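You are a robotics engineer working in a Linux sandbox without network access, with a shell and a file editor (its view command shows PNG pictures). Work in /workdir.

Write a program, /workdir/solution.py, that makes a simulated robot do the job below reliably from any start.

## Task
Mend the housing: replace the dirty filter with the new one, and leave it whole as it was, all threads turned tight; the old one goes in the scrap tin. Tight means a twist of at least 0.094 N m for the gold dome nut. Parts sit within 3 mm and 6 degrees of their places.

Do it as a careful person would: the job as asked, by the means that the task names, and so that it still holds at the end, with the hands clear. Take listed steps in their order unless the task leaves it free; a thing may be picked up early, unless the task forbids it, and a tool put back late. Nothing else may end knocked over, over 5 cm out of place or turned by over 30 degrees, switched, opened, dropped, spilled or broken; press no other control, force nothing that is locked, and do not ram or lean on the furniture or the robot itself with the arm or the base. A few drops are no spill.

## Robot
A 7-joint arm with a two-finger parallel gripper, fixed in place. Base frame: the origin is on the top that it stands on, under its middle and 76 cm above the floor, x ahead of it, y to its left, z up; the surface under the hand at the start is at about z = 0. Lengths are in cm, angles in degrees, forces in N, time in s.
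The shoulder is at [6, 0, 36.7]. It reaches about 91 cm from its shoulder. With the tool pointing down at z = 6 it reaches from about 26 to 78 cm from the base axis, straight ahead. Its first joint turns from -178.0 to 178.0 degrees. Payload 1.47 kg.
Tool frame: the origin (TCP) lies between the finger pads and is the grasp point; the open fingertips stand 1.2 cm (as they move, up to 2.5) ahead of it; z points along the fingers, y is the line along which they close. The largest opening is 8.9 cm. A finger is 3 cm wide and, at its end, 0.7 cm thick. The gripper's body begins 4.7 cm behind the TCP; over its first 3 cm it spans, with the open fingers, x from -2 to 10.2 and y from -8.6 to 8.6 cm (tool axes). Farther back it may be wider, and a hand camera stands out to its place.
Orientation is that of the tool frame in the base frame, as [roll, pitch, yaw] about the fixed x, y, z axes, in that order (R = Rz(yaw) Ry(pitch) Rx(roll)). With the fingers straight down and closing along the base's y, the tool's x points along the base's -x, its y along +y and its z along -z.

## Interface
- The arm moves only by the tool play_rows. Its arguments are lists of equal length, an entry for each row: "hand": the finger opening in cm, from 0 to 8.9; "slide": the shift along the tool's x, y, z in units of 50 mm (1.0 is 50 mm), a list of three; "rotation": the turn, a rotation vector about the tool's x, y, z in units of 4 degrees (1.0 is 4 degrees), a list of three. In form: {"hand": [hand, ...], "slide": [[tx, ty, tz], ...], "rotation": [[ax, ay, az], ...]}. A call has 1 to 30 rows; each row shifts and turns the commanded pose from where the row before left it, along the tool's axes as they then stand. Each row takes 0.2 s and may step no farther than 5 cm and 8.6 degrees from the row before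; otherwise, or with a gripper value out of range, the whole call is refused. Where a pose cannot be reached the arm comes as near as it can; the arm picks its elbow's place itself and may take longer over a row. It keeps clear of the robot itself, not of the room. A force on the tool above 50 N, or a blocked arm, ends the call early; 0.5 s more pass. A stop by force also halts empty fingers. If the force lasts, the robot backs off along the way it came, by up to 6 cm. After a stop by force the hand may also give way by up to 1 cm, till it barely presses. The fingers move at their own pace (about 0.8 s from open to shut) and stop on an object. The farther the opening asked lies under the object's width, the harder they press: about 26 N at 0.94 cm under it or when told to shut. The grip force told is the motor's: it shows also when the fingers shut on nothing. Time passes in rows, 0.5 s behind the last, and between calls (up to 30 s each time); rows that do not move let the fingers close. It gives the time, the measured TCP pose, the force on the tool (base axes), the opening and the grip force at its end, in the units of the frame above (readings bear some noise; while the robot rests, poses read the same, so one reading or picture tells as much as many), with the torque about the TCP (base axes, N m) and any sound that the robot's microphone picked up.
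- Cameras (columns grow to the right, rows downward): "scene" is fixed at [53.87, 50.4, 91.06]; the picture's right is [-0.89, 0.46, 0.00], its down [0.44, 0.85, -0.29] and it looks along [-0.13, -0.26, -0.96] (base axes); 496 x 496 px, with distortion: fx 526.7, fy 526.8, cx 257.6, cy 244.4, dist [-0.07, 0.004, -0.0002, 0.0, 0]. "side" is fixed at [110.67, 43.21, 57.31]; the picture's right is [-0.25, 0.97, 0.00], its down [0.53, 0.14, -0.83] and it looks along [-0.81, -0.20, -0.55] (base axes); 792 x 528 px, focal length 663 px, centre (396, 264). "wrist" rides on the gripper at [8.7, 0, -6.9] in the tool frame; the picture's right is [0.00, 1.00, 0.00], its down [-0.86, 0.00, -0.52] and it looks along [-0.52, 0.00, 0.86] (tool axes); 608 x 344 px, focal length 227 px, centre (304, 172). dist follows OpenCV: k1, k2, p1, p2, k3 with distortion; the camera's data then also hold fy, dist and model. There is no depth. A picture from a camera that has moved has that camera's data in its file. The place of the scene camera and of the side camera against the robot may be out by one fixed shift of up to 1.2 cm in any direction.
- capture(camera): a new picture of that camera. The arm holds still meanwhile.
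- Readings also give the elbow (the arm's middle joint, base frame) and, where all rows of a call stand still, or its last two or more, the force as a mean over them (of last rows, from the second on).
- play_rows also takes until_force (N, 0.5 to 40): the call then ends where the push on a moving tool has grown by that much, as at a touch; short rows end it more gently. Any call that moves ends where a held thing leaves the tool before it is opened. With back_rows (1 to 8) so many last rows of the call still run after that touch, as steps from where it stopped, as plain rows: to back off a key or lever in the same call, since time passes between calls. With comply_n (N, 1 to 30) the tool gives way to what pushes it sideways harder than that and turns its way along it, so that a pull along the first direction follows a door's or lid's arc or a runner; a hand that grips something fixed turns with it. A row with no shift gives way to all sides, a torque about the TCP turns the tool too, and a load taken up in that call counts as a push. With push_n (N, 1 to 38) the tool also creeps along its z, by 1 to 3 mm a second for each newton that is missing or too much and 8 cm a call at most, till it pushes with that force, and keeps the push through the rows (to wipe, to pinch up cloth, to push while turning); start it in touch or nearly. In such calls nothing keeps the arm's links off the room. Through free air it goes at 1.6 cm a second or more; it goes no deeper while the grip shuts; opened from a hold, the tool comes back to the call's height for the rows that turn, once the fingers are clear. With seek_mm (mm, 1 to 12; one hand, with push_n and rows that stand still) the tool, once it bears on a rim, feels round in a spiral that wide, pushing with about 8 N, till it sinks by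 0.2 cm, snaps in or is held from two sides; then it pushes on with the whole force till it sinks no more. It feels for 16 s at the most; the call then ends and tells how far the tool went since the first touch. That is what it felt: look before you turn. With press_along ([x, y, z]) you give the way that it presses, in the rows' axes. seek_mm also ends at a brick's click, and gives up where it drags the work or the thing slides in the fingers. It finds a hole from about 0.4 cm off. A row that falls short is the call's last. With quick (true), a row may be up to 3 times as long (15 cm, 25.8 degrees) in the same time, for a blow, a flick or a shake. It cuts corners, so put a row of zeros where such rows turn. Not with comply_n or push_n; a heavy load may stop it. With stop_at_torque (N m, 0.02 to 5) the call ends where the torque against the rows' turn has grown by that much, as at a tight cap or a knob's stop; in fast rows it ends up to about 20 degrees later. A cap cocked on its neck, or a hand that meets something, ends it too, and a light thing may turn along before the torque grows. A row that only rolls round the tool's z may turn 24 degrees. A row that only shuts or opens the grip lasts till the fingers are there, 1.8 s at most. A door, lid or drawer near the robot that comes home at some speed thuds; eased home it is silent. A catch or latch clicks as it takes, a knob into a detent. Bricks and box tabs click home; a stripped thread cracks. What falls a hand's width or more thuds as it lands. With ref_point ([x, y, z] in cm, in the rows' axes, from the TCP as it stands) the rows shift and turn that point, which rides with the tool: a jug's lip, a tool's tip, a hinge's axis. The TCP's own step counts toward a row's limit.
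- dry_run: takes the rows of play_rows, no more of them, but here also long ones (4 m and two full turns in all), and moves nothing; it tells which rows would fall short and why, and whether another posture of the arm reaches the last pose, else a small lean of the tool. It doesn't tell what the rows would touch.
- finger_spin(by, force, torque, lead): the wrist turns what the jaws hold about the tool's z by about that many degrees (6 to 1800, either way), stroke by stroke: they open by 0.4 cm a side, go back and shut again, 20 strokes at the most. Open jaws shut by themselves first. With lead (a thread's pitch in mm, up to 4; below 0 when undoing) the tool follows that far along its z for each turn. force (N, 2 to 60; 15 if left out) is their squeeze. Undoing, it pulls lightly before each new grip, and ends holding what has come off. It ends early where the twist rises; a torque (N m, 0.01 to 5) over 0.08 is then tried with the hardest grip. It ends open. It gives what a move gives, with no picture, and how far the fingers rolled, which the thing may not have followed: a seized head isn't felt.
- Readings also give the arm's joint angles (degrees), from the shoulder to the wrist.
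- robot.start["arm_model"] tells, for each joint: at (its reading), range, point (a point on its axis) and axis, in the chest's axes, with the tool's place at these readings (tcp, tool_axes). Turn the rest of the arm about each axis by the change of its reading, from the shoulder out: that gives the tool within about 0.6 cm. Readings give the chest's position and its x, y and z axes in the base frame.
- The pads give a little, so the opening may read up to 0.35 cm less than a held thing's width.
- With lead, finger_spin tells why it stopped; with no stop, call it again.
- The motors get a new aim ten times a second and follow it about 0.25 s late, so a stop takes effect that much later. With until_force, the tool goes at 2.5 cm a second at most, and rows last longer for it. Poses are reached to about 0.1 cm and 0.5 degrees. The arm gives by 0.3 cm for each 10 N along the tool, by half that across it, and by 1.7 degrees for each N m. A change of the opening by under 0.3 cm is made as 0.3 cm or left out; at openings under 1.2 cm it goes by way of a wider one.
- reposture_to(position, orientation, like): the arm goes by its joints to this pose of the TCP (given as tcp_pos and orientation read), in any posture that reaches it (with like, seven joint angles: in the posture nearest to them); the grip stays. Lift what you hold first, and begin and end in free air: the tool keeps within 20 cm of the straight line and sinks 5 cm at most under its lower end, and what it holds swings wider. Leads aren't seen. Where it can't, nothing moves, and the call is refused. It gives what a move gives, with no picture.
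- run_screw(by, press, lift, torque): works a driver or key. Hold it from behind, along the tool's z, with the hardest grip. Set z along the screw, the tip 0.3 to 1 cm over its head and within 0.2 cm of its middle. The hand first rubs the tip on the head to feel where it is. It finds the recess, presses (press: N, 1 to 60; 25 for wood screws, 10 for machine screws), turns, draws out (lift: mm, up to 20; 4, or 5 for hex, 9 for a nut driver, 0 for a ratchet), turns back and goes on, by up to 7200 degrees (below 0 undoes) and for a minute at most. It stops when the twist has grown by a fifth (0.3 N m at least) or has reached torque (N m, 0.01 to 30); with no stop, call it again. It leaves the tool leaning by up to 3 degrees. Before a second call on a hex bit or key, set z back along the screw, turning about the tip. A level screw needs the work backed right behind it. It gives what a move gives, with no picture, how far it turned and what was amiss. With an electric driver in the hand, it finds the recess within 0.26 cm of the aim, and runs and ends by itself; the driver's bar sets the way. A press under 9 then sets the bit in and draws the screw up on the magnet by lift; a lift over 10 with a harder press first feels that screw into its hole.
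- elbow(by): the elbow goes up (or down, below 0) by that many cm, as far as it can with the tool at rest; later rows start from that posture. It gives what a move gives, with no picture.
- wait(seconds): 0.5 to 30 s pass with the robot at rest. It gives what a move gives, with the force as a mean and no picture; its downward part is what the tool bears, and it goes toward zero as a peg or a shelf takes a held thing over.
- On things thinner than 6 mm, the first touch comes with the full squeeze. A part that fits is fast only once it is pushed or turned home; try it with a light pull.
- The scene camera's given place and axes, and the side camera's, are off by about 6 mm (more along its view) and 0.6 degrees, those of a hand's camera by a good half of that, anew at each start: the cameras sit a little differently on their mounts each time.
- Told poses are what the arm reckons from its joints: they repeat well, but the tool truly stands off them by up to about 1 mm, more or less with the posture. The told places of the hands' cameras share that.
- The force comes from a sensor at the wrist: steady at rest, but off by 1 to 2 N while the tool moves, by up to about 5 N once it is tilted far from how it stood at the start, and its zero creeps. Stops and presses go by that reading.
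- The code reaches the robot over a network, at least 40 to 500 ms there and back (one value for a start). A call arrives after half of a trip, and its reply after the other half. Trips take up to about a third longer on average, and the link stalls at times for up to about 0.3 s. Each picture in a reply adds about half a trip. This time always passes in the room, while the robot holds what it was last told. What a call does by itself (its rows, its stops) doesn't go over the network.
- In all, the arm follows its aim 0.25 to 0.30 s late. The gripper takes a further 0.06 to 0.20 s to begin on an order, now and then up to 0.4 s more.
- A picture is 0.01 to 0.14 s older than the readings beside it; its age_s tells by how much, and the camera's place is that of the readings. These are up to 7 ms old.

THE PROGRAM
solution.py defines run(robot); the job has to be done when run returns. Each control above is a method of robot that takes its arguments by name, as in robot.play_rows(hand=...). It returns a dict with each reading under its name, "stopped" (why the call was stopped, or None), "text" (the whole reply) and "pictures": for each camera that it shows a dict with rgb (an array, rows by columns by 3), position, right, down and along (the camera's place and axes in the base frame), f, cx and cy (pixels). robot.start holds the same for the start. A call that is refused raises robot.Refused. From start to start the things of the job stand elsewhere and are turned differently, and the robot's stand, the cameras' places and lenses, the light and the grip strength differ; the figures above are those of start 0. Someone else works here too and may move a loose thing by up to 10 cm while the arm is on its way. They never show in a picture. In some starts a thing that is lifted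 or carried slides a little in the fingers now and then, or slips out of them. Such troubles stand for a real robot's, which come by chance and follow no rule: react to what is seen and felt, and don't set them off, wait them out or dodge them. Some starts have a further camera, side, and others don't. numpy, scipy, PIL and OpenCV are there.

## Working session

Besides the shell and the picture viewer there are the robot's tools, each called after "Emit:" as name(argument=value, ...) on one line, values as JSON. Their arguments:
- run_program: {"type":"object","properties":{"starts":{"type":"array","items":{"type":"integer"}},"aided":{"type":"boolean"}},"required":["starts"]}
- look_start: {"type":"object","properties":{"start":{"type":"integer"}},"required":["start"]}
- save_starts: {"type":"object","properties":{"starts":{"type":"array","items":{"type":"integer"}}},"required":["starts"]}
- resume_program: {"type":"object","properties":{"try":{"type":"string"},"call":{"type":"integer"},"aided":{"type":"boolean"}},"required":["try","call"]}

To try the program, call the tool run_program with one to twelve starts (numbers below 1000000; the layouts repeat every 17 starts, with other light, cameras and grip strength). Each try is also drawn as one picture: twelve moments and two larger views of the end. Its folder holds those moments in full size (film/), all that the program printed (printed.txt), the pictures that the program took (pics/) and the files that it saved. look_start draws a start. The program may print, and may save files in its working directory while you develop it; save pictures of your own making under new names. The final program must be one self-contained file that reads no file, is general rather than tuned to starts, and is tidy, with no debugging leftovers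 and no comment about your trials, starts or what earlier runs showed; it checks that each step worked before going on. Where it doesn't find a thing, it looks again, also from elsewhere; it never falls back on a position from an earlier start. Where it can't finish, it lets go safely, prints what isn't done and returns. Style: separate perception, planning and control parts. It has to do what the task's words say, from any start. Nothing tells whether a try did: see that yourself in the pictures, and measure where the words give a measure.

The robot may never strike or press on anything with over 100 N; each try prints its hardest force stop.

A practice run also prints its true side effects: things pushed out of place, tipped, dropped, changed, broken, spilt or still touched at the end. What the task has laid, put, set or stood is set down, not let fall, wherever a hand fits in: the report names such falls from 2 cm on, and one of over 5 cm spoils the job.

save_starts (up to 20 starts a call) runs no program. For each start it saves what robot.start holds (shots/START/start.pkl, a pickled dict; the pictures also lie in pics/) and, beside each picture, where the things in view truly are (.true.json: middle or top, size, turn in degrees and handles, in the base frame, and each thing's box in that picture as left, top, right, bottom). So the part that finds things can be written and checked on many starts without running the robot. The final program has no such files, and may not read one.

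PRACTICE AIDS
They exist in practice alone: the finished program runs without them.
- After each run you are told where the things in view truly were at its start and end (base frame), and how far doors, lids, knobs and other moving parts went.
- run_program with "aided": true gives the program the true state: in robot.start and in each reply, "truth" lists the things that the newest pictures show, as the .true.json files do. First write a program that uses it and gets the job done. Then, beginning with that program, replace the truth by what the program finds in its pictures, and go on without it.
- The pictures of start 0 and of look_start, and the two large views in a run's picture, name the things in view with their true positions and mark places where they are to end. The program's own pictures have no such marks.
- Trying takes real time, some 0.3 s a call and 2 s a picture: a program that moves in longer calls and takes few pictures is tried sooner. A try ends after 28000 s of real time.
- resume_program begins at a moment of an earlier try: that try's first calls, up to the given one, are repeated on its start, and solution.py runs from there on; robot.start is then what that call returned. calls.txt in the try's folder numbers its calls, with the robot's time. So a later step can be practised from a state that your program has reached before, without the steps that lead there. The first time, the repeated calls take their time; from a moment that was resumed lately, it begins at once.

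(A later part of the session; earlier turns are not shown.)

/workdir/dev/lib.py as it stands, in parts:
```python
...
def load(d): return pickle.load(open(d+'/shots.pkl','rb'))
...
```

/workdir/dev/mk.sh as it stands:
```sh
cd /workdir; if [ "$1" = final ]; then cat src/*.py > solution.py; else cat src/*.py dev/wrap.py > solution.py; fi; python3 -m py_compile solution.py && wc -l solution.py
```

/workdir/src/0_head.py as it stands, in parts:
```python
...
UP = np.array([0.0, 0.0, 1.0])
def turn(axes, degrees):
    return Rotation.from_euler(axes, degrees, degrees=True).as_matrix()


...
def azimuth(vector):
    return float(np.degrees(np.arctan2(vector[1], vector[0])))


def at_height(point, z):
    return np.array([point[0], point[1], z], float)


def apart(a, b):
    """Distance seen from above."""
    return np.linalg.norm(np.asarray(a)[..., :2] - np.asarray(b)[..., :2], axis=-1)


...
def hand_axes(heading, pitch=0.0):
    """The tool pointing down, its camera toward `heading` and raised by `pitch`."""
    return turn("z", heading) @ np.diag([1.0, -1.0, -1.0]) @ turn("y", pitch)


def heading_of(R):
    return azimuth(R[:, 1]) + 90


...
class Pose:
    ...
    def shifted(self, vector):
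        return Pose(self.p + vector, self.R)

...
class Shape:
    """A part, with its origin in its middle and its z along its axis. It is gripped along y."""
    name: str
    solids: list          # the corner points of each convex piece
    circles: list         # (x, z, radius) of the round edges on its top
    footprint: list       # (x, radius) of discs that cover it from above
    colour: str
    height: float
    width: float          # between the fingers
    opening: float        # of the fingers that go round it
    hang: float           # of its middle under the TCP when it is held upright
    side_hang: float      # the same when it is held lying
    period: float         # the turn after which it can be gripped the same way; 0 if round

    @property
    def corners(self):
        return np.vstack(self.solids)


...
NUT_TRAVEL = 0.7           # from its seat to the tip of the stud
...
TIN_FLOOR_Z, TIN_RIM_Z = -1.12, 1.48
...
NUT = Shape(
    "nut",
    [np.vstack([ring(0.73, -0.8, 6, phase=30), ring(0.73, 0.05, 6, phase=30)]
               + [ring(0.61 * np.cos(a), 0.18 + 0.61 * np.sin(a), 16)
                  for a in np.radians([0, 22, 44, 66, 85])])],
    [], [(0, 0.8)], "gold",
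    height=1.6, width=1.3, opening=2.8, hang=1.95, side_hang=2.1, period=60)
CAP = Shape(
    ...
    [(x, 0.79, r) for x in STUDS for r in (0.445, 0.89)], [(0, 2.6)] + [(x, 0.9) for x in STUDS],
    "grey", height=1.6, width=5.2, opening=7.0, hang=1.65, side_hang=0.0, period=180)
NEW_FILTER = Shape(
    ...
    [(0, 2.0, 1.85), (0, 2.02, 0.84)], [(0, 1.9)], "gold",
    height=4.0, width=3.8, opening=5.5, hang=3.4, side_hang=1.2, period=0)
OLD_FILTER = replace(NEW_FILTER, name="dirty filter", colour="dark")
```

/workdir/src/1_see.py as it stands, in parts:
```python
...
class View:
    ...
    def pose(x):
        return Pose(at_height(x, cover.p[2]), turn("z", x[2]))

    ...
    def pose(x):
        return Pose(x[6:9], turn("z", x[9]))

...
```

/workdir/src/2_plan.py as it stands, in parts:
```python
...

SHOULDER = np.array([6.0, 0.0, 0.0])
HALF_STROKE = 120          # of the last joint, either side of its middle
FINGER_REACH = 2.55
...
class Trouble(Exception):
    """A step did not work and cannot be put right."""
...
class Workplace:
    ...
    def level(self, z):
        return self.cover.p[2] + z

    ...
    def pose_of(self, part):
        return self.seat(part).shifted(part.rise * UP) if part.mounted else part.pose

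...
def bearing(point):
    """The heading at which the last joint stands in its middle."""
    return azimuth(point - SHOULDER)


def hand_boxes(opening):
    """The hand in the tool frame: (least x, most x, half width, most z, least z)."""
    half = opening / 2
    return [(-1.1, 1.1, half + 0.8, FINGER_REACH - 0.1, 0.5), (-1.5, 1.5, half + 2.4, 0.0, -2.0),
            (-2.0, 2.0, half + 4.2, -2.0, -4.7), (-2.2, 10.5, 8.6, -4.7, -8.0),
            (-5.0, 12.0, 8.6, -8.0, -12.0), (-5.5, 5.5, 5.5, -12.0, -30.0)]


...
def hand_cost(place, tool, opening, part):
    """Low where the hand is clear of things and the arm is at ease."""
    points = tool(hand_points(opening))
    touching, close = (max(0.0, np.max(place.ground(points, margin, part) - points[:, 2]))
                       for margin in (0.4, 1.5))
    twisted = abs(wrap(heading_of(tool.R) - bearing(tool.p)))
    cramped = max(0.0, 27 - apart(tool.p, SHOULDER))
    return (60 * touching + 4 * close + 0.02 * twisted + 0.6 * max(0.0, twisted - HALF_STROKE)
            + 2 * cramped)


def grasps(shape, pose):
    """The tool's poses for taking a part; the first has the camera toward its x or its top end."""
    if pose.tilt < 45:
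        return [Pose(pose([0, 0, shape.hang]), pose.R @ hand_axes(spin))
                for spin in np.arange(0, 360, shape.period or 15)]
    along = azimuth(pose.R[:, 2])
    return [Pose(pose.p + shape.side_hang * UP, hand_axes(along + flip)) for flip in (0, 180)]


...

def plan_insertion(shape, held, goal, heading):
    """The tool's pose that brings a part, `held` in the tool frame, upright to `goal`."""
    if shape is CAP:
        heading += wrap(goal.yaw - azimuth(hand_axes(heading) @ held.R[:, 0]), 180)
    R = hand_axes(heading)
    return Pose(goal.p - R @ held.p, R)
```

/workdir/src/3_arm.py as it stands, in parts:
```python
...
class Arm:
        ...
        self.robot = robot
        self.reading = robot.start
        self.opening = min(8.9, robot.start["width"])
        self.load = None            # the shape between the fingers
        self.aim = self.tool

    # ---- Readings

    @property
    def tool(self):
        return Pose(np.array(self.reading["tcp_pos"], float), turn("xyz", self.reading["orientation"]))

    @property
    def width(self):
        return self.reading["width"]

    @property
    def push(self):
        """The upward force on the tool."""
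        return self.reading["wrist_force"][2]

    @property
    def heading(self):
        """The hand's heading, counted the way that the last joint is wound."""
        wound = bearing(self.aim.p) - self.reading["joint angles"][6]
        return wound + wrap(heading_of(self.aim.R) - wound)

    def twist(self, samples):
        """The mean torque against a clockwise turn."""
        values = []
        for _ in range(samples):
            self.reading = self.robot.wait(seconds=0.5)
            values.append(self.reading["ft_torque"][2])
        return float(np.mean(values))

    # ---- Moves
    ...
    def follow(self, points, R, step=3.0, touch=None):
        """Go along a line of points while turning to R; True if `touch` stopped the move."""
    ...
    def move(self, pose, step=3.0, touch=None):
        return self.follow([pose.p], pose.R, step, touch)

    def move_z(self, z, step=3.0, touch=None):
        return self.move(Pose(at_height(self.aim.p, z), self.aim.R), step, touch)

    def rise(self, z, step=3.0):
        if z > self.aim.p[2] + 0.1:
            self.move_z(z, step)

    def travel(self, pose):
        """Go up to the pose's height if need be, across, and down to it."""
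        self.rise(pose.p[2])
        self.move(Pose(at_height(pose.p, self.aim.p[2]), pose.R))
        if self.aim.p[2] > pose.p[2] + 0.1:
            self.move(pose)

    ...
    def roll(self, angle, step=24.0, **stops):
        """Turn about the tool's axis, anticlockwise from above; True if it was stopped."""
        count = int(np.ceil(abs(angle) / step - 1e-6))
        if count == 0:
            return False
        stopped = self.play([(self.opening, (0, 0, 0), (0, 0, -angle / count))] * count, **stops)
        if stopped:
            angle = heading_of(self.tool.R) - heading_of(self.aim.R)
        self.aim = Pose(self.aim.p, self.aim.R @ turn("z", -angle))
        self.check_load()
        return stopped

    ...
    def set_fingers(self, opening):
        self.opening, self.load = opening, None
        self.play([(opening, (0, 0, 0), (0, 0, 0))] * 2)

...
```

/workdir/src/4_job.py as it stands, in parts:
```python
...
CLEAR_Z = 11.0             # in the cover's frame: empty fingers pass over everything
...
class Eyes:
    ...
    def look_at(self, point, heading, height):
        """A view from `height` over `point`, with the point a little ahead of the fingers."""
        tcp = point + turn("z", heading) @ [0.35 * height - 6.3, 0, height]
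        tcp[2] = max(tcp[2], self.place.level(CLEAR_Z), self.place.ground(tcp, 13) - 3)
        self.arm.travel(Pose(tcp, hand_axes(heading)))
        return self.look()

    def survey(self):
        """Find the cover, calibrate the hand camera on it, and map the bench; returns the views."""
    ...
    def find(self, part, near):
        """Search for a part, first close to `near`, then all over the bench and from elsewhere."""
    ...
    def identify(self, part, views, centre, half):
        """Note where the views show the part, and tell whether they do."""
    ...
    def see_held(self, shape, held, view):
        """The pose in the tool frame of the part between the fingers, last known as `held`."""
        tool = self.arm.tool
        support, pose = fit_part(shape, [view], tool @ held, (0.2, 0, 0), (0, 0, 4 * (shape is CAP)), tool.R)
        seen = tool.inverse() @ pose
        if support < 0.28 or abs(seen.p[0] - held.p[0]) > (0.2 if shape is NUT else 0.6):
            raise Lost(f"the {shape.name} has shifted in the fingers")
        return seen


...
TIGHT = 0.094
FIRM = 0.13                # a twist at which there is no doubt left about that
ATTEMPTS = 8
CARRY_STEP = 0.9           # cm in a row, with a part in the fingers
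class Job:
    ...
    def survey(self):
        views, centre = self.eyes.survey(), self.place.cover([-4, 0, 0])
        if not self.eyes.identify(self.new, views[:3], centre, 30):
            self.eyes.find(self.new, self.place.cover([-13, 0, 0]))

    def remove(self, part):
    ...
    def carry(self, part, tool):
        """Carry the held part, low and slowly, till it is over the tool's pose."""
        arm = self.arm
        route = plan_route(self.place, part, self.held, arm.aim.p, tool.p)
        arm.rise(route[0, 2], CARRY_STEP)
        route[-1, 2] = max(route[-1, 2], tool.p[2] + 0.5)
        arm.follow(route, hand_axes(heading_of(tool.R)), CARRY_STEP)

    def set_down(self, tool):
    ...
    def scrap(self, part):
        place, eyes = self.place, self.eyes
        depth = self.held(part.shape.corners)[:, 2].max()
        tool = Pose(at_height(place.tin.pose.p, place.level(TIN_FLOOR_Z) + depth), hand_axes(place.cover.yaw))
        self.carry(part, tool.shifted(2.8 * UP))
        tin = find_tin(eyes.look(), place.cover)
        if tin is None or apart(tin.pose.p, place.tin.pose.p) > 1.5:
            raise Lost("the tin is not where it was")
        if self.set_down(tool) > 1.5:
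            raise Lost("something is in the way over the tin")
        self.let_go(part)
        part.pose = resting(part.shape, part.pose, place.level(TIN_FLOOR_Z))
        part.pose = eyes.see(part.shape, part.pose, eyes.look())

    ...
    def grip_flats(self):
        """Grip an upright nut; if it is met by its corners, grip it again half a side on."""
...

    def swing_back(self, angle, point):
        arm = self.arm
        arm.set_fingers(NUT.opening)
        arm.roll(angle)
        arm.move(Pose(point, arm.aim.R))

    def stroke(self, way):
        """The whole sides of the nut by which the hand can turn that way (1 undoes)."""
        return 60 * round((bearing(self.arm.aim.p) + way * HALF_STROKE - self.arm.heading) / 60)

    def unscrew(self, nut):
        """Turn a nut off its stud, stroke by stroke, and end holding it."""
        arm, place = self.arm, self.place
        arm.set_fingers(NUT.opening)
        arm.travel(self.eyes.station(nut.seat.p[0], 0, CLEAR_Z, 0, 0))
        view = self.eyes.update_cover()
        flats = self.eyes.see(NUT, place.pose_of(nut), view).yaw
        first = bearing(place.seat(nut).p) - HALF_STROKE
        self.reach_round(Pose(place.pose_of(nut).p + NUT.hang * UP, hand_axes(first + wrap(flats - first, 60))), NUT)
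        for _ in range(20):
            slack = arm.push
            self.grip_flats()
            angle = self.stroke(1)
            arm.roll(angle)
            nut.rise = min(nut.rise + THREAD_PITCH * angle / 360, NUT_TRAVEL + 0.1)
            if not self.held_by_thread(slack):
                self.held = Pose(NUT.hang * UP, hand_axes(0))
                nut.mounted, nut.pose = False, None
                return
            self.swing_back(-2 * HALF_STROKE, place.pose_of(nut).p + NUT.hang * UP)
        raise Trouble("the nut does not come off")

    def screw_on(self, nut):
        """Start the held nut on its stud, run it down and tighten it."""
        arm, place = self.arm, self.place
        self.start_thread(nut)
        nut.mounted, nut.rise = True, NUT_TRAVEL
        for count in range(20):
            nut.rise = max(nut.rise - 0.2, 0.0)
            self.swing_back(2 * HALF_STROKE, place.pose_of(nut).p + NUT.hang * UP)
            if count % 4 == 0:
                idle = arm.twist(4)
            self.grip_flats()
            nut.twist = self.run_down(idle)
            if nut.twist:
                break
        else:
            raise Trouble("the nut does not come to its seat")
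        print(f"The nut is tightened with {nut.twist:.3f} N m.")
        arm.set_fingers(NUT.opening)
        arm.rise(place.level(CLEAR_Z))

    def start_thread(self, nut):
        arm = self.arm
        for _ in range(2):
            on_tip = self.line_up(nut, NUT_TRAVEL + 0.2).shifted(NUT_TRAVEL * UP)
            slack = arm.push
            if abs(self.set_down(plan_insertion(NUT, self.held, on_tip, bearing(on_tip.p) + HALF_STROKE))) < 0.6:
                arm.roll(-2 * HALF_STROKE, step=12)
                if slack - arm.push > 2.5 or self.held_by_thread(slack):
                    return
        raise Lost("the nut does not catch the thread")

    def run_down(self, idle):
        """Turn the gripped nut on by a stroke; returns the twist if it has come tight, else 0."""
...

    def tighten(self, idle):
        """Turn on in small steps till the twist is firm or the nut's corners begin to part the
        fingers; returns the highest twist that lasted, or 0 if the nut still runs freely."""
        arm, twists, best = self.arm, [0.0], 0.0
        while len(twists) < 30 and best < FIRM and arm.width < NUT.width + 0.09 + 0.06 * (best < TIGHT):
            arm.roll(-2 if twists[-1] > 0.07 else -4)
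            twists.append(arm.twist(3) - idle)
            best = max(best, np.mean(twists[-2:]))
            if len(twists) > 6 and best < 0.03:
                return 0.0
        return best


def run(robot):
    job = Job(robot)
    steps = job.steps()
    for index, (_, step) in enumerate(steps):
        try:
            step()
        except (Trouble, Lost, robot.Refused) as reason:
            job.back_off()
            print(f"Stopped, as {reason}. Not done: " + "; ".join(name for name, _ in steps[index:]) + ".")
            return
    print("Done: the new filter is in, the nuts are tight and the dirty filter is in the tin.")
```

```bash
cd /workdir && cat runs/023_start109/printed.txt; grep -n "PIC\|fit \|cover (" runs/023_start109/log.txt | sed -E 's/ ; (cap|cover).*//' | cut -c1-150 | head -120
```

```text
Beginning again, as the new filter is not where it was.
The nut is tightened with 0.148 N m.
The nut is tightened with 0.133 N m.
Done: the new filter is in, the nuts are tight and the dirty filter is in the tin.
4:4 PIC 0 survey>survey>find_cover>look new [32.4, 10.4, 3.2] y-13 t0
6:6 PIC 1 survey>survey>look new [32.4, 10.4, 3.2] y-13 t0
8:8 PIC 2 survey>survey>look new [32.4, 10.4, 3.2] y-13 t0
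10:10 PIC 3 survey>survey>look new [32.4, 10.4, 3.2] y-13 t0
12:12 PIC 4 survey>survey>look new [32.4, 10.4, 3.2] y-13 t0
14:14 PIC 5 survey>survey>look new [32.4, 10.4, 3.2] y-13 t0
16:16 PIC 6 survey>survey>look new [32.4, 10.4, 3.2] y-13 t0
24:   fit new filter 3 0.41 [32.38 10.07  2.65] y -121.0 t 85.6 from [32.47 10.41  3.11]
25:   fit new filter 3 0.39 [32.57 10.33  3.11] y -129.0 t 90.0 from [32.38 10.07  3.11]
26:   fit new filter 3 0.41 [32.55 10.61  3.33] y 6.7 t 3.3 from [32.47 10.71  3.21]
27:   fit new filter 3 0.4 [32.52 10.66  3.21] y 7.5 t 0.0 from [32.55 10.61  3.21]
28:   fit new filter 3 0.32 [32.17  9.96  3.15] y 73.8 t 89.7 from [32.17 10.11  3.11]
29:   fit new filter 3 0.31 [32.15  9.93  3.11] y 151.8 t 90.0 from [32.17  9.96  3.11]
30:   fit new filter 3 0.32 [32.17  9.96  3.15] y 73.8 t 90.3 from [32.17 10.11  3.11]
31:   fit new filter 3 0.31 [32.15  9.93  3.11] y -27.2 t 90.0 from [32.17  9.96  3.11]
32:   fit new filter 3 0.41 [32.38 10.07  2.65] y -121.0 t 85.6 from [32.47 10.41  3.11]
33:   fit new filter 3 0.39 [32.57 10.33  3.11] y -129.0 t 90.0 from [32.38 10.07  3.11]
34:   fit new filter 3 0.41 [32.55 10.61  3.33] y 6.7 t 3.3 from [32.47 10.71  3.21]
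35:   fit new filter 3 0.4 [32.52 10.66  3.21] y 7.5 t 0.0 from [32.55 10.61  3.21]
36:   fit new filter 3 0.32 [32.11  9.9   3.06] y -148.3 t 89.0 from [32.17  9.81  3.11]
37:   fit new filter 3 0.31 [32.14  9.92  3.11] y 144.5 t 90.0 from [32.11  9.9   3.11]
38:   fit new filter 3 0.32 [32.11  9.9   3.06] y -148.3 t 91.0 from [32.17  9.81  3.11]
39:   fit new filter 3 0.31 [32.14  9.92  3.11] y -26.9 t 90.0 from [32.11  9.9   3.11]
42:26 PIC 7 remove>transfer>check_bench>look new [32.4, 10.4, 3.2] y-13 t0
43:   cover (array([41.26, 19.12,  2.73]), -0.05)
44:   fit new filter 1 0.61 [32.37 10.38  3.11] y -123.4 t 90.0 from [32.57 10.33  3.11]
48:30 PIC 8 remove>transfer>unscrew>update_cover>look new [32.4, 10.4, 3.2] y-13 t0
49:   cover (array([41.27, 19.09,  2.73]), -0.04)
50:   fit nut 1 0.62 [37.7  19.08  8.21] y -24.5 t 0.0 from [37.67 19.09  8.21]
124:104 PIC 9 remove>transfer>check_bench>look new [32.4, 10.4, 3.2] y-13 t0
125:   cover (array([41.29, 19.2 ,  2.73]), -0.41)
126:   fit nut 1 0.56 [33.71 25.42  2.01] y 94.6 t 0.0 from [33.61 25.37  2.01]
127:   fit new filter 1 0.61 [32.42 10.39  3.11] y -124.2 t 90.0 from [32.57 10.33  3.11]
131:108 PIC 10 remove>transfer>unscrew>update_cover>look new [32.4, 10.4, 3.2] y-13 t0
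132:   cover (array([41.28, 19.18,  2.73]), -0.36)
133:   fit nut 1 0.68 [44.88 19.17  8.21] y 22.4 t 0.0 from [44.88 19.16  8.21]
216:191 PIC 11 remove>transfer>check_bench>look new [32.5, 10.4, 3.2] y-13 t0
217:   cover (array([41.33, 19.22,  2.73]), -0.42)
218:   fit nut 1 0.58 [33.75 25.48  2.01] y 91.2 t 0.0 from [33.61 25.37  2.01]
219:   fit nut 1 0.55 [51.95 27.99  2.01] y 93.2 t 0.0 from [51.87 27.98  2.01]
220:   fit new filter 1 0.62 [32.46 10.39  3.11] y -125.5 t 90.0 from [32.57 10.33  3.11]
224:195 PIC 12 remove>transfer>take>update_cover>look new [32.5, 10.4, 3.2] y-13 t0
225:   cover (array([41.32, 19.21,  2.73]), -0.43)
239:209 PIC 13 discard>transfer>check_bench>look new [32.5, 10.4, 3.2] y-13 t0
240:   cover (array([41.36, 19.21,  2.73]), -0.39)
241:   fit nut 1 0.58 [33.76 25.44  2.01] y 92.5 t 0.0 from [33.61 25.37  2.01]
242:   fit nut 1 0.56 [51.97 27.99  2.01] y 91.9 t 0.0 from [51.87 27.98  2.01]
243:   fit cap 1 0.52 [29.94 18.75  2.01] y 56.5 t 0.0 from [29.84 18.76  2.01]
244:   fit new filter 1 0.61 [32.49 10.39  3.11] y -125.6 t 90.0 from [32.57 10.33  3.11]
248:213 PIC 14 discard>transfer>take>update_cover>look new [32.5, 10.4, 3.2] y-13 t0
249:   cover (array([41.31, 19.21,  2.73]), -0.41)
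258:222 PIC 15 discard>transfer>scrap>look new [32.5, 10.4, 3.2] y-13 t0
265:229 PIC 16 discard>transfer>scrap>look new [32.5, 10.4, 3.2] y-13 t0
266:   fit dirty filter 1 0.65 [63.93 24.32  3.61] y -0.3 t 0.0 from [64.01 24.25  3.61]
270:233 PIC 17 fit>transfer>check_bench>look new [32.5, 10.4, 3.2] y-13 t0
271:   cover (array([41.28, 19.26,  2.73]), -0.46)
272:   fit nut 1 0.55 [33.7  25.49  2.01] y 93.3 t 0.0 from [33.61 25.37  2.01]
273:   fit nut 1 0.53 [51.9  28.01  2.01] y 92.9 t 0.0 from [51.87 27.98  2.01]
274:   fit cap 1 0.52 [29.86 18.8   2.01] y 56.4 t 0.0 from [29.84 18.76  2.01]
275:   fit dirty filter 1 0.74 [63.91 24.25  3.61] y -0.3 t 0.0 from [63.93 24.32  3.61]
276:   fit new filter 1 0.61 [32.42 10.47  3.11] y -125.1 t 90.0 from [32.57 10.33  3.11]
281:238 PIC 18 fit>transfer>take>look new [32.5, 10.4, 3.2] y-13 t0
282:   fit new filter 1 0.43 [32.42 10.41  3.11] y -118.0 t 90.0 from [32.57 10.33  3.11]
295:251 PIC 19 fit>transfer>check_bench>look new [32.3, 12.2, 3.2] y4 t0
296:   cover (array([41.29, 19.25,  2.73]), -0.45)
297:   fit nut 1 0.59 [33.69 25.5   2.01] y 92.1 t 0.0 from [33.61 25.37  2.01]
298:   fit nut 1 0.55 [51.93 28.02  2.01] y 93.0 t 0.0 from [51.87 27.98  2.01]
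299:   fit cap 1 0.54 [29.85 18.79  2.01] y 56.4 t 0.0 from [29.84 18.76  2.01]
300:   fit dirty filter 1 0.74 [63.93 24.25  3.61] y -0.3 t 0.0 from [63.93 24.32  3.61]
301:   fit new filter 1 0.58 [32.27 12.2   3.11] y -154.7 t 90.0 from [32.37 12.27  3.11]
306:256 PIC 20 fit>transfer>take>look new [32.3, 12.2, 3.2] y4 t0
307:   fit new filter 1 0.27 [32.41 12.55  3.11] y -146.3 t 90.0 from [32.37 12.27  3.11]
312:261 PIC 21 fit>transfer>recover>check_bench>look new [32.3, 12.2, 3.2] y4 t0
313:   cover (array([41.27, 19.24,  2.73]), -0.47)
314:   fit nut 1 0.58 [33.7  25.49  2.01] y 91.4 t 0.0 from [33.61 25.37  2.01]
315:   fit nut 1 0.56 [51.91 28.    2.01] y 92.7 t 0.0 from [51.87 27.98  2.01]
316:   fit cap 1 0.55 [29.84 18.78  2.01] y 56.3 t 0.0 from [29.84 18.76  2.01]
317:   fit dirty filter 1 0.74 [63.89 24.22  3.61] y -0.3 t 0.0 from [63.93 24.32  3.61]
321:265 PIC 22 ransfer>recover>find>close_look>look_at>look new [32.3, 12.2, 3.2] y4 t0
323:267 PIC 23 ransfer>recover>find>close_look>look_at>look new [32.3, 12.2, 3.2] y4 t0
324:   fit new filter 2 0.62 [32.42 12.33  3.14] y -6.4 t 0.7 from [32.37 12.27  3.21]
325:   fit new filter 2 0.62 [32.44 12.35  3.21] y -7.2 t 0.0 from [32.42 12.33  3.21]
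326:   fit new filter 2 0.33 [32.33 12.27  2.97] y -19.1 t 87.0 from [32.37 12.27  3.11]
327:   fit new filter 2 0.32 [32.35 12.32  3.11] y -64.3 t 90.0 from [32.33 12.27  3.11]
328:   fit new filter 2 0.34 [32.35 12.25  2.96] y 116.8 t 87.6 from [32.37 11.97  3.11]
329:   fit new filter 2 0.32 [32.38 12.25  3.11] y 156.3 t 90.0 from [32.35 12.25  3.11]
330:   fit new filter 2 0.29 [32.36 12.24  2.96] y 158.4 t 92.7 from [32.37 11.97  3.11]
331:   fit new filter 2 0.27 [32.42 12.25  3.11] y -15.6 t 90.0 from [32.36 12.24  3.11]
332:   fit new filter 2 0.62 [32.42 12.33  3.14] y -6.4 t 0.7 from [32.37 12.27  3.21]
333:   fit new filter 2 0.62 [32.44 12.35  3.21] y -7.2 t 0.0 from [32.42 12.33  3.21]
334:   fit new filter 2 0.32 [32.18 12.32  2.67] y 160.1 t 83.4 from [32.37 12.27  3.11]
335:   fit new filter 2 0.32 [32.41 12.24  3.11] y 169.8 t 90.0 from [32.18 12.32  3.11]
336:   fit new filter 2 0.32 [32.16 12.31  2.62] y 154.5 t 97.0 from [32.07 12.27  3.11]
337:   fit new filter 2 0.25 [32.36 12.36  3.11] y 17.8 t 90.0 from [32.16 12.31  3.11]
338:   fit new filter 2 0.28 [32.34 12.3   3.04] y -10.0 t 92.3 from [32.37 12.27  3.11]
339:   fit new filter 2 0.26 [32.32 12.33  3.11] y 125.6 t 90.0 from [32.34 12.3   3.11]
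342:270 PIC 24 fit>transfer>check_bench>look new [32.3, 12.2, 3.2] y4 t0
343:   cover (array([41.35, 19.27,  2.73]), -0.44)
344:   fit nut 1 0.58 [33.76 25.5   2.01] y 87.4 t 0.0 from [33.61 25.37  2.01]
345:   fit nut 1 0.54 [51.98 28.05  2.01] y 87.4 t 0.0 from [51.87 27.98  2.01]
346:   fit cap 1 0.54 [29.91 18.81  2.01] y 56.4 t 0.0 from [29.84 18.76  2.01]
347:   fit dirty filter 1 0.74 [64.01 24.27  3.61] y -0.3 t 0.0 from [63.93 24.32  3.61]
348:   fit new filter 1 0.58 [32.44 12.5   3.21] y -7.2 t 0.0 from [32.44 12.35  3.21]
353:275 PIC 25 fit>transfer>take>look new [32.3, 12.2, 3.2] y4 t0
354:   fit new filter 1 0.61 [32.5  12.35  3.21] y -7.2 t 0.0 from [32.44 12.35  3.21]
360:281 PIC 26 it>transfer>insert>line_up>update_cover>look new [41.3, 19.1, 8.5] y-19 t1
361:   cover (array([41.3 , 19.23,  2.73]), -0.43)
362:   fit new filter 1 0.58 [41.34 19.17  8.43] y -0.1 t 0.3 from [41.43 19.17  8.43]
370:289 PIC 27 fit>transfer>check_bench>look new [41.3, 19.1, 5.0] y-19 t0
371:   cover (array([41.31, 19.24,  2.73]), -0.47)
372:   fit nut 1 0.57 [33.75 25.48  2.01] y 90.3 t 0.0 from [33.61 25.37  2.01]
373:   fit nut 1 0.54 [51.96 27.99  2.01] y 92.2 t 0.0 from [51.87 27.98  2.01]
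374:   fit cap 1 0.0 [29.87 18.49  2.01] y 61.0 t 0.0 from [29.84 18.76  2.01]
378:293 PIC 28 fer>check_bench>find>close_look>look_at>look new [41.3, 19.1, 5.0] y-19 t0
380:295 PIC 29 fer>check_bench>find>close_look>look_at>look new [41.3, 19.1, 5.0] y-19 t0
381:   fit cap 2 0.46 [23.68 20.83  1.83] y 58.1 t 1.5 from [23.84 20.86  2.01]
382:   fit cap 2 0.44 [23.76 20.84  2.01] y 57.8 t 0.0 from [23.68 20.83  2.01]
383:   fit cap 2 0.18 [37.02 24.54  1.21] y 167.4 t 7.6 from [36.44 24.76  2.21]
384:   fit cap 2 0.15 [39.67 17.01  3.33] y 14.7 t 4.5 from [39.44 17.26  3.63]
385:   fit cap 2 0.14 [39.64 16.85  3.63] y 19.4 t 0.0 from [39.67 17.01  3.63]
```

```bash
cd /workdir && python3 - <<'E'
import pickle,numpy as np
s=pickle.load(open('shots/0/start.pkl','rb'))
for k,v in s['arm_model'].items(): print(k,v)
m=s['arm_model']; P=np.array(m['point']); A=np.array(m['axis'])
print(np.linalg.norm(np.diff(P,axis=0),axis=1), np.linalg.norm(P-np.array(m['tcp']),axis=1))
for i in range(17):
    s=pickle.load(open(f'shots/{i}/start.pkl','rb')); print(i,s['chest position'],s['tcp_pos'],list(s['pictures']))
E
grep -n "out of reach" runs/023_start114/log.txt | head -3 | cut -c1-400
```

```text
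at [78.57, -34.22, -71.23, 133.07, -36.32, 64.28, -151.46]
range [[-175.0, 175.0], [-116.0, 118.0], [-175.0, 175.0], [-3.0, 181.0], [-175.0, 175.0], [-95.0, 178.0], [-175.0, 175.0]]
point [[6.0, 0.0, 0.0], [6.0, 0.0, 0.0], [2.74, -16.15, 24.23], [7.89, -15.77, 25.18], [39.59, -3.77, 16.01], [39.59, -3.77, 16.01], [46.29, -0.15, 6.32]]
axis [[0.0, 0.0, 1.0], [-0.9802, 0.1981, 0.0], [-0.1114, -0.5512, 0.8269], [-0.1603, 0.8312, 0.5324], [0.7925, 0.4299, -0.4325], [-0.4776, 0.8786, -0.0019], [0.0023, -0.0009, -1.0]]
slides [False, False, False, False, False, False, False]
tcp [46.32, -0.17, -8.66]
tool_axes [[-1.0, 0.0002, -0.0023], [0.0002, 1.0, -0.0009], [0.0023, -0.0009, -1.0]]
[ 0.         29.30090442  5.2506571  35.11379928  0.         12.32438639] [41.23987027 41.23987027 56.88874142 53.52915561 25.82366744 25.82366744
 14.98004339]
0 [-0.0, 0.01, 36.69] [46.35, -0.19, 28.05] ['scene', 'wrist', 'side']
1 [0.0, 0.01, 36.69] [28.36, 24.4, 30.75] ['scene', 'wrist', 'side']
2 [-0.0, -0.01, 36.71] [38.89, 17.35, 33.53] ['scene', 'wrist', 'side']
3 [0.02, 0.03, 36.7] [44.95, -11.16, 31.28] ['scene', 'wrist', 'side']
4 [-0.0, -0.0, 36.71] [36.98, 15.06, 29.81] ['scene', 'wrist', 'side']
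5 [0.0, -0.01, 36.7] [45.48, -8.51, 30.08] ['scene', 'wrist', 'side']
6 [0.01, -0.0, 36.7] [40.12, 13.98, 29.52] ['scene', 'wrist', 'side']
7 [0.03, 0.0, 36.7] [47.43, 24.57, 31.49] ['scene', 'wrist', 'side']
8 [0.0, -0.01, 36.71] [45.83, 27.42, 31.57] ['scene', 'wrist', 'side']
9 [0.01, 0.02, 36.69] [46.07, 4.06, 29.37] ['scene', 'wrist', 'side']
10 [-0.01, 0.01, 36.69] [38.25, -26.77, 34.96] ['scene', 'wrist', 'side']
11 [0.01, -0.01, 36.7] [45.82, -7.08, 32.85] ['scene', 'wrist', 'side']
12 [-0.02, 0.0, 36.71] [52.59, 9.06, 26.42] ['scene', 'wrist', 'side']
13 [-0.01, 0.01, 36.7] [44.65, -12.11, 28.53] ['scene', 'wrist', 'side']
14 [-0.0, 0.01, 36.71] [45.22, 10.04, 33.51] ['scene', 'wrist', 'side']
15 [-0.02, -0.02, 36.7] [26.84, 31.21, 27.79] ['scene', 'wrist', 'side']
16 [0.01, 0.01, 36.7] [43.8, 30.51, 33.4] ['scene', 'wrist', 'side']
256:223 play discard>transfer>scrap>carry>follow 377.0 [72.09, 29.79, 10.19] [-179.8, 0.0, 1.0] F [0.0, 0.5, -0.3] T 0.0 w 3.8 J [23, 81, 6, 23, -6, 75, 24] out of reach, approached as far as the arm can: row 11 (row 11: the arm is stretched; short by 0.6 cm and 0.0 degrees)
282:242 play discard>transfer>scrap>carry>follow 408.9 [72.64, 28.34, 10.17] [179.9, 0.1, 18.4] F [-0.3, 0.2, -0.7] T 0.0 w 3.77 J [22, 82, 8, 21, -9, 77, 6] out of reach, approached as far as the arm can: row 8 (row 8: the arm is stretched; short by 1.0 cm and 2.0 degrees)
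308:261 play discard>transfer>scrap>carry>follow 442.4 [72.66, 28.68, 10.21] [-179.8, -0.2, 0.8] F [-0.1, 0.3, -0.3] T 0.0 w 3.77 J [23, 80, 1, 26, -1, 74, 23] out of reach, approached as far as the arm can: row 8 (row 8: the arm is stretched; short by 0.6 cm and 0.0 degrees)
```

```bash
cd /workdir && for s in 101 102 105 106 107 108 109 110 112 113; do echo == $s; grep -A2 "line_up>update_cover" runs/023_start$s/log.txt | grep -v "cover (\|^--" | python3 -c "
import sys,re
L=sys.stdin.read().split('\n')
for a,b in zip(L[::2],L[1::2]):
    m=re.match(r'\s*fit (new filter|cap|nut) 1 (\S+) \[(.*?)\].*from \[(.*?)\]',b)
    if not m: print('??',b[:80]); continue
    import numpy as np
    p=np.array(m[3].split(),float); f=np.array(m[4].split(),float)
    key={'new filter':'new'}.get(m[1],m[1])
    T=[(np.array(eval(x[0])),x[1],x[2]) for x in re.findall(key+r' (\[[^\]]*\]) y(\S+) t(\d+)',a)]
    if not T: print(key,m[2],'no truth'); continue
    t=min(T,key=lambda t:np.linalg.norm(t[0]-p))
    print(f'{key:4s} sup {m[2]} shift {np.linalg.norm(p-f):.2f} true-fit {np.round(t[0]-p,2)} tilt {t[2]}')
"; done
```

```text
== 101
new  sup 0.31 shift 0.54 true-fit [-1.16  0.05  0.35] tilt 28
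new  sup 0.42 shift 1.21 true-fit [0.51 0.06 0.59] tilt 8
new  sup 0.57 shift 0.06 true-fit [-0.22  0.04  0.04] tilt 0
cap  sup 0.32 shift 0.04 true-fit [-0.19 -0.02  0.02] tilt 0
nut  sup 0.46 shift 0.26 true-fit [-0.05 -0.26 -0.26] tilt 1
nut  sup 0.5 shift 0.02 true-fit [-0.06  0.01  0.07] tilt 0
nut  sup 0.43 shift 0.09 true-fit [0.02 0.03 0.02] tilt 0
== 102
new  sup 0.57 shift 0.02 true-fit [-0.05 -0.04  0.04] tilt 0
cap  sup 0.38 shift 0.01 true-fit [ 0.04 -0.05  0.08] tilt 0
nut  sup 0.43 shift 0.12 true-fit [-0.01 -0.15 -0.04] tilt 0
nut  sup 0.34 shift 0.02 true-fit [-0.01 -0.14  0.02] tilt 0
nut  sup 0.38 shift 0.01 true-fit [-0.04 -0.12  0.16] tilt 0
== 105
new  sup 0.55 shift 0.01 true-fit [-0.11 -0.02  0.03] tilt 0
cap  sup 0.37 shift 0.05 true-fit [-0.11 -0.01  0.11] tilt 0
nut  sup 0.46 shift 0.02 true-fit [-0.01 -0.08 -0.03] tilt 0
nut  sup 0.46 shift 0.01 true-fit [ 0.01 -0.08  0.09] tilt 0
== 106
new  sup 0.59 shift 0.05 true-fit [0.09 0.   0.07] tilt 0
cap  sup 0.35 shift 0.00 true-fit [ 0.14 -0.07  0.08] tilt 0
nut  sup 0.44 shift 0.06 true-fit [0.05 0.12 0.21] tilt 6
nut  sup 0.44 shift 0.30 true-fit [0.05 0.21 0.12] tilt 0
nut  sup 0.42 shift 0.03 true-fit [0.   0.16 0.13] tilt 9
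nut  sup 0.38 shift 0.09 true-fit [ 0.08 -0.06 -0.03] tilt 0
== 107
new  sup 0.57 shift 0.02 true-fit [-0.12  0.    0.  ] tilt 0
cap  sup 0.27 shift 0.00 true-fit [-0.17 -0.01 -0.02] tilt 0
cap  sup 0.34 shift 0.06 true-fit [-0.12  0.    0.02] tilt 0
nut  sup 0.48 shift 0.03 true-fit [-0.02  0.01  0.01] tilt 0
nut  sup 0.46 shift 0.03 true-fit [-0.04 -0.03  0.04] tilt 0
== 108
new  sup 0.53 shift 0.14 true-fit [-0.11 -0.01  0.05] tilt 0
cap  sup 0.29 shift 0.09 true-fit [-0.13 -0.04  0.12] tilt 0
nut  sup 0.42 shift 0.13 true-fit [0.09 0.05 0.04] tilt 0
nut  sup 0.43 shift 0.06 true-fit [-0.02  0.   -0.03] tilt 0
== 109
new  sup 0.58 shift 0.09 true-fit [-0.04 -0.07  0.07] tilt 1
cap  sup 0.35 shift 0.04 true-fit [-0.13 -0.03 -0.02] tilt 0
nut  sup 0.46 shift 0.08 true-fit [ 0.06 -0.18 -0.03] tilt 0
nut  sup 0.46 shift 0.04 true-fit [ 0.04 -0.15 -0.07] tilt 0
== 110
new  sup 0.53 shift 0.05 true-fit [-0.09  0.01  0.06] tilt 0
cap  sup 0.36 shift 0.07 true-fit [0.05 0.05 0.1 ] tilt 0
nut  sup 0.45 shift 0.02 true-fit [0.06 0.13 0.03] tilt 0
nut  sup 0.42 shift 0.02 true-fit [-0.02 -0.05  0.05] tilt 1
== 112
new  sup 0.57 shift 0.02 true-fit [ 0.03 -0.03  0.06] tilt 0
cap  sup 0.38 shift 0.01 true-fit [-0.07  0.01  0.07] tilt 0
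nut  sup 0.38 shift 0.00 true-fit [ 0.08 -0.01  0.02] tilt 0
nut  sup 0.39 shift 0.07 true-fit [0.05 0.02 0.1 ] tilt 1
== 113
new  sup 0.52 shift 0.02 true-fit [-0.19  0.08  0.03] tilt 0
cap  sup 0.34 shift 0.03 true-fit [-0.12  0.04  0.07] tilt 0
nut  sup 0.45 shift 0.01 true-fit [ 0.01 -0.07  0.08] tilt 0
nut  sup 0.43 shift 0.11 true-fit [ 0.02 -0.06  0.08] tilt 0
```

```bash
cd /workdir && python3 - <<'E'
import json,glob,numpy as np
for i in range(17):
    T={}
    for f in glob.glob(f'shots/{i}/**/*.true.json',recursive=True):
        d=json.load(open(f)); 
        for t in (d if isinstance(d,list) else d.get('things',d)): T[t['name']]=t
    if i==0: print(list(T))
    g=lambda n:[t for k,t in T.items() if n in k]
    n=g('new')[0]; c=g('side cover')[0]; t=g('tin')[0]
    print(i,'new',n['centre'],'r',round(np.hypot(*n['centre'][:2]),1),'cover',c['centre'],c['yaw'],'tin',t['centre'],round(np.hypot(t['centre'][0]-6,t['centre'][1]),1))
E
```

```text
['new filter', 'filter housing cap', 'gold dome nut', 'scrap', 'filter leaflet', 'engine side cover', 'main bearing ring', 'crankshaft', 'filter parts board', 'connecting rod', 'flywheel rotor', 'scrap tin', 'cylinder head', 'clutch bolt']
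0 new [28.4, 26.1, 3.2] r 38.6 cover [47.4, 19.0, 4.9] 180.0 tin [43.9, -29.1, 9.1] 47.8Traceback (most recent call last):
  File "<stdin>", line 9, in <module>
IndexError: list index out of range
```

```bash
cd /workdir && python3 - <<'E'
import json,glob,numpy as np
for i in range(17):
    T={}
    for f in glob.glob(f'shots/{i}/**/*.true.json',recursive=True):
        d=json.load(open(f)); 
        for t in (d if isinstance(d,list) else d.get('things',d)): T[t['name']]=t
    g=lambda n:T.get(n,{}).get('centre')
    n=g('new filter')
    print(i,'new',n,'r',n and round(np.hypot(*n[:2]),1),'cover',g('engine side cover'),'tin',g('scrap tin'),[k for k in T if k not in ('new filter','filter housing cap','gold dome nut','engine side cover','scrap tin','filter leaflet','filter parts board')][:4])
E
```

```text
0 new [28.4, 26.1, 3.2] r 38.6 cover [47.4, 19.0, 4.9] tin [64.3, 24.0, 2.7] ['scrap', 'main bearing ring', 'crankshaft', 'connecting rod']
1 new [28.2, 21.6, 3.2] r 35.5 cover [47.4, 19.0, 4.9] tin None ['scrap']
2 new [30.3, 24.8, 3.2] r 39.2 cover [47.4, 19.0, 4.9] tin [64.3, 24.0, 2.7] ['scrap']
3 new [24.6, 17.7, 3.2] r 30.3 cover None tin None ['scrap', 'main bearing ring', 'crankshaft', 'connecting rod']
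4 new [33.0, 25.4, 3.2] r 41.6 cover [47.4, 19.0, 4.9] tin [64.3, 24.0, 2.7] ['scrap']
5 new [31.2, 11.2, 3.2] r 33.1 cover [47.4, 19.0, 4.9] tin None ['scrap', 'main bearing ring', 'crankshaft', 'connecting rod']
6 new [24.2, 18.9, 3.2] r 30.7 cover [47.4, 19.0, 4.9] tin [64.3, 24.0, 2.7] ['scrap']
7 new [32.4, 10.4, 3.2] r 34.0 cover [47.4, 19.0, 4.9] tin [64.3, 24.0, 2.7] ['scrap']
8 new [24.6, 20.3, 3.2] r 31.9 cover [47.4, 19.0, 4.9] tin [64.3, 24.0, 2.7] ['scrap']
9 new [27.5, 16.1, 3.2] r 31.9 cover [47.4, 19.0, 4.9] tin [64.3, 24.0, 2.7] ['scrap', 'main bearing ring', 'crankshaft', 'cylinder head']
10 new [34.6, 9.6, 3.2] r 35.9 cover None tin None ['scrap', 'main bearing ring', 'connecting rod', 'crankshaft']
11 new [29.3, 24.4, 3.2] r 38.1 cover [47.4, 19.0, 4.9] tin None ['scrap', 'main bearing ring', 'crankshaft', 'connecting rod']
12 new [35.0, 31.8, 3.2] r 47.3 cover [57.4, 29.0, 4.9] tin [74.3, 34.0, 2.7] ['scrap', 'main bearing ring', 'crankshaft', 'connecting rod']
13 new [30.3, 12.0, 3.2] r 32.6 cover None tin None ['scrap', 'main bearing ring', 'crankshaft', 'connecting rod']
14 new [32.1, 13.4, 3.2] r 34.8 cover [47.4, 19.0, 4.9] tin [64.3, 24.0, 2.7] ['scrap', 'main bearing ring']
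15 new [29.6, 17.2, 3.2] r 34.2 cover [47.4, 19.0, 4.9] tin None ['scrap']
16 new [27.9, 22.5, 3.2] r 35.8 cover [47.4, 19.0, 4.9] tin [64.3, 24.0, 2.7] ['scrap']
```

```bash
cd /workdir && cp -r src dev/src_024 && python3 - <<'E'
import re
def sub(fn,a,b,n=1):
    s=open(fn).read(); assert s.count(a)>=1,(fn,a); 
    if n==1: assert s.count(a)==1,(fn,a,s.count(a))
    open(fn,'w').write(s.replace(a,b))
H,S,P,A,J=['src/'+f for f in ('0_head.py','1_see.py','2_plan.py','3_arm.py','4_job.py')]
# shapes
sub(H,"""    period: float         # the turn after which it can be gripped the same way; 0 if round
""","""    period: float         # the turn after which it can be gripped the same way; 0 if round
    held_support: float   # the least edge support with which it shows between the fingers
""")
sub(H,"hang=1.95, side_hang=2.1, period=60)","hang=1.95, side_hang=2.1, period=60, held_support=0.28)")
sub(H,"""    "grey", height=1.6, width=5.2, opening=7.0, hang=1.65, side_hang=0.0, period=180)""",
"""    "grey",
    height=1.6, width=5.2, opening=7.0, hang=1.65, side_hang=0.0, period=180, held_support=0.2)""")
sub(H,"hang=3.4, side_hang=1.2, period=0)","hang=3.4, side_hang=1.2, period=0, held_support=0.42)")
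sub(J,"if support < 0.28 or abs(","if support < shape.held_support or abs(")
# reach
sub(P,"""SHOULDER = np.array([6.0, 0.0, 0.0])
""","""SHOULDER = np.array([6.0, 0.0, 36.7])
WRIST_BACK, WRIST_ASIDE = 24.7, 7.6      # the wrist joint stands behind and beside the TCP
ARM_LENGTH = 62.5          # from the shoulder to the wrist joint, with the elbow still bent
""")
sub(P,"""def hand_boxes(opening):""",'''def outward(point):
    return turn("z", bearing(point))[:, 0]


def overreach(tool):
    """How much farther out the tool is than the arm reaches at ease."""
    wrist = tool([0, 0, -WRIST_BACK])
    span = np.sqrt(max(0.0, ARM_LENGTH ** 2 - (wrist[2] - SHOULDER[2]) ** 2))
    return max(0.0, apart(wrist, SHOULDER) - WRIST_ASIDE - span)


def drawn_in(tool):
    """The tool's pose, shifted toward the robot till it is within reach."""
    return tool.shifted(-overreach(tool) * outward(tool.p))


def leaned(tool, pivot):
    """The tool's pose, tilted outward about a point till it is within reach."""
    angle = min(overreach(tool) / WRIST_BACK, 0.45)
    R = Rotation.from_rotvec(angle * np.cross(outward(tool.p), UP)).as_matrix()
    return Pose(pivot + R @ (tool.p - pivot), R @ tool.R)


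def hand_boxes(opening):''')
sub(P,"""            + 2 * cramped)""","""            + 2 * cramped + 5 * overreach(tool))""")
sub(P,"""        return [Pose(pose([0, 0, shape.hang]), pose.R @ hand_axes(spin))
                for spin in np.arange(0, 360, shape.period or 15)]
    along = azimuth(pose.R[:, 2])
    return [Pose(pose.p + shape.side_hang * UP, hand_axes(along + flip)) for flip in (0, 180)]
""","""        tools = [Pose(pose([0, 0, shape.hang]), pose.R @ hand_axes(spin))
                 for spin in np.arange(0, 360, shape.period or 15)]
    else:
        along = azimuth(pose.R[:, 2])
        tools = [Pose(pose.p + shape.side_hang * UP, hand_axes(along + flip)) for flip in (0, 180)]
    return [leaned(tool, pose.p) for tool in tools]
""")
sub(P,"""def plan_insertion(shape""",'''def plan_scrapping(place, shape, held):
    """The tool's pose for setting a held part down in the tin."""
    R, spot = hand_axes(place.cover.yaw), at_height(place.tin.pose.p, place.level(TIN_FLOOR_Z))
    spot -= min(overreach(Pose(spot + 6 * UP, R)), 1.5) * outward(spot)
    R = leaned(Pose(spot + 6 * UP, R), spot).R
    lowest = (held(shape.corners) @ R.T)[:, 2].min()
    return Pose(spot - at_height(R @ held.p, lowest), R)


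def plan_insertion(shape''')
# arm
sub(A,'''    def twist(self, samples):
        """The mean torque against a clockwise turn."""
        values = []
        for _ in range(samples):
            self.reading = self.robot.wait(seconds=0.5)
            values.append(self.reading["ft_torque"][2])
        return float(np.mean(values))
''','''    @property
    def twist(self):
        """The torque against a clockwise turn."""
        return self.reading["ft_torque"][2]

    def lasting_twist(self):
        """The mean of that torque now and over the next seconds."""
        values = [self.twist]
        for _ in range(3):
            self.reading = self.robot.wait(seconds=0.5)
            values.append(self.twist)
        return float(np.mean(values))
''')
sub(A,"""            self.move_z(z, step)

    def travel""","""            self.move(drawn_in(Pose(at_height(self.aim.p, z), self.aim.R)), step)

    def travel""")
sub(A,"""        self.move(Pose(at_height(pose.p, self.aim.p[2]), pose.R))
        if self.aim.p[2] > pose.p[2] + 0.1:""","""        self.move(drawn_in(Pose(at_height(pose.p, self.aim.p[2]), pose.R)))
        if np.linalg.norm(self.aim.p - pose.p) > 0.1:""")
sub(A,"""        if stopped:
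            angle = heading_of(self.tool.R) - heading_of(self.aim.R)
        self.aim = Pose(self.aim.p, self.aim.R @ turn("z", -angle))
""","""        self.aim = self.tool if stopped else Pose(self.aim.p, self.aim.R @ turn("z", -angle))
""")
# job
sub(J,"self.arm.travel(Pose(tcp, hand_axes(heading)))","self.arm.travel(drawn_in(Pose(tcp, hand_axes(heading))))")
sub(J,"""        views, centre = self.eyes.survey(), self.place.cover([-4, 0, 0])
        if not self.eyes.identify(self.new, views[:3], centre, 30):
            self.eyes.find(self.new, self.place.cover([-13, 0, 0]))
""","""        views, cover = self.eyes.survey(), self.place.cover
        glimpsed = self.eyes.identify(self.new, views[:2], cover([-4, 0, 0]), 30)
        self.eyes.find(self.new, self.new.pose.p if glimpsed and self.new.pose else cover([-13, 0, 0]))
""")
sub(J,"""        arm.follow(route, hand_axes(heading_of(tool.R)), CARRY_STEP)
""","""        end = Pose(route[-1], hand_axes(heading_of(tool.R)))
        arm.follow(route, leaned(end, end.p).R, CARRY_STEP)
""")
sub(J,"""        depth = self.held(part.shape.corners)[:, 2].max()
        tool = Pose(at_height(place.tin.pose.p, place.level(TIN_FLOOR_Z) + depth), hand_axes(place.cover.yaw))
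""","""        tool = plan_scrapping(place, part.shape, self.held)
""")
sub(J,"""        arm.move(Pose(point, arm.aim.R))

    def stroke""","""        arm.move(Pose(point, hand_axes(arm.heading)))

    def stroke""")
sub(J,"nut.rise = max(nut.rise - 0.2, 0.0)","nut.rise = max(nut.rise - 0.16, 0.08)")
sub(J,"idle = arm.twist(4)","idle = arm.lasting_twist()")
sub(J,"""        print(f"The nut is tightened with {nut.twist:.3f} N m.")
""","""        print(f"The nut is tightened with {nut.twist:.3f} N m.")
        nut.rise = 0.0
""")
s=open(J).read()
a=s.index("    def tighten(self, idle):"); b=s.index("def run(robot):")
s=s[:a]+'''    def tighten(self, idle):
        """Turn on in small steps till the twist is firm or the nut's corners begin to part the
        fingers; returns the highest twist that lasted, or 0 if the nut still runs freely."""
        arm, twists, best = self.arm, [0.0], 0.0
        while len(twists) < 30 and best < FIRM and arm.width < NUT.width + 0.09:
            arm.roll(-2 if twists[-1] > TIGHT else -4)
            twists.append((arm.lasting_twist() if arm.twist - idle > 0.06 else arm.twist) - idle)
            best = max(best, np.mean(twists[-2:]))
            if len(twists) > 4 and best < 0.04:
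                break
        if best < 0.06:
            return 0.0
        for _ in range(4):      # what the fingers cannot give steadily, they give in short tugs
            if best < FIRM:
                for angle in (7, -7) * 3:
                    arm.roll(angle)
                best = max(best, arm.lasting_twist() - idle)
        return best


'''+s[b:]
s=s.replace("FIRM = 0.13   ","FIRM = 0.15   ")
open(J,'w').write(s)
E
grep -n "SHOULDER" src/*.py; sh dev/mk.sh
```

```text
src/2_plan.py:6:SHOULDER = np.array([6.0, 0.0, 36.7])
src/2_plan.py:83:    return azimuth(point - SHOULDER)
src/2_plan.py:93:    span = np.sqrt(max(0.0, ARM_LENGTH ** 2 - (wrist[2] - SHOULDER[2]) ** 2))
src/2_plan.py:94:    return max(0.0, apart(wrist, SHOULDER) - WRIST_ASIDE - span)
src/2_plan.py:132:    cramped = max(0.0, 27 - apart(tool.p, SHOULDER))
src/2_plan.py:178:                cost += 2 * max(0.0, 30 - apart(tool([0, 0, -25]), SHOULDER))
1537 solution.py
```

```bash
cd /workdir && python3 - <<'E'
J='src/4_job.py'
s=open(J).read()
def sub(a,b):
    global s
    assert s.count(a)==1,(a,s.count(a)); s=s.replace(a,b)
sub('''    def swing_back(self, angle, point):
        arm = self.arm
        arm.set_fingers(NUT.opening)
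        arm.roll(angle)
        arm.move(Pose(point, hand_axes(arm.heading)))

    def stroke(self, way):
        """The whole sides of the nut by which the hand can turn that way (1 undoes)."""
        return 60 * round((bearing(self.arm.aim.p) + way * HALF_STROKE - self.arm.heading) / 60)
''','''    def stroke(self, way):
        """The whole sides of the nut by which the hand can turn that way (1 undoes)."""
        return 60 * round((bearing(self.arm.aim.p) + way * HALF_STROKE - self.arm.heading) / 60)

    def swing_back(self, nut, way):
        """Let go of the nut on its stud and turn the hand that way, ready for the next stroke."""
        arm = self.arm
        arm.set_fingers(NUT.opening)
        arm.roll(self.stroke(way))
        arm.move(Pose(self.place.pose_of(nut).p + NUT.hang * UP, hand_axes(arm.heading)))
''')
sub("self.swing_back(-2 * HALF_STROKE, place.pose_of(nut).p + NUT.hang * UP)","self.swing_back(nut, -1)")
a=s.index("    def screw_on(self, nut):"); b=s.index("    def start_thread(self, nut):")
s=s[:a]+'''    def screw_on(self, nut):
        """Start the held nut on its stud, run it down and tighten it."""
        arm, twists = self.arm, []
        self.start_thread(nut)
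        nut.mounted, nut.rise = True, NUT_TRAVEL
        for count in range(20):
            nut.rise = max(nut.rise - 0.16, 0.08)
            self.swing_back(nut, 1)
            if count % 4 == 0:
                idle = arm.lasting_twist()
            self.grip_flats()
            if twist := self.run_down(idle):
                twists.append(twist)
                if twist > 1.15 * TIGHT or len(twists) == 3:
                    break
        if not twists:
            raise Trouble("the nut does not come to its seat")
        nut.rise, nut.twist = 0.0, max(twists)
        print(f"The nut is tightened with {nut.twist:.3f} N m.")
        arm.set_fingers(NUT.opening)
        arm.rise(self.place.level(CLEAR_Z))

'''+s[b:]
open(J,'w').write(s)
E
sh dev/mk.sh
```

```text
1539 solution.py
```

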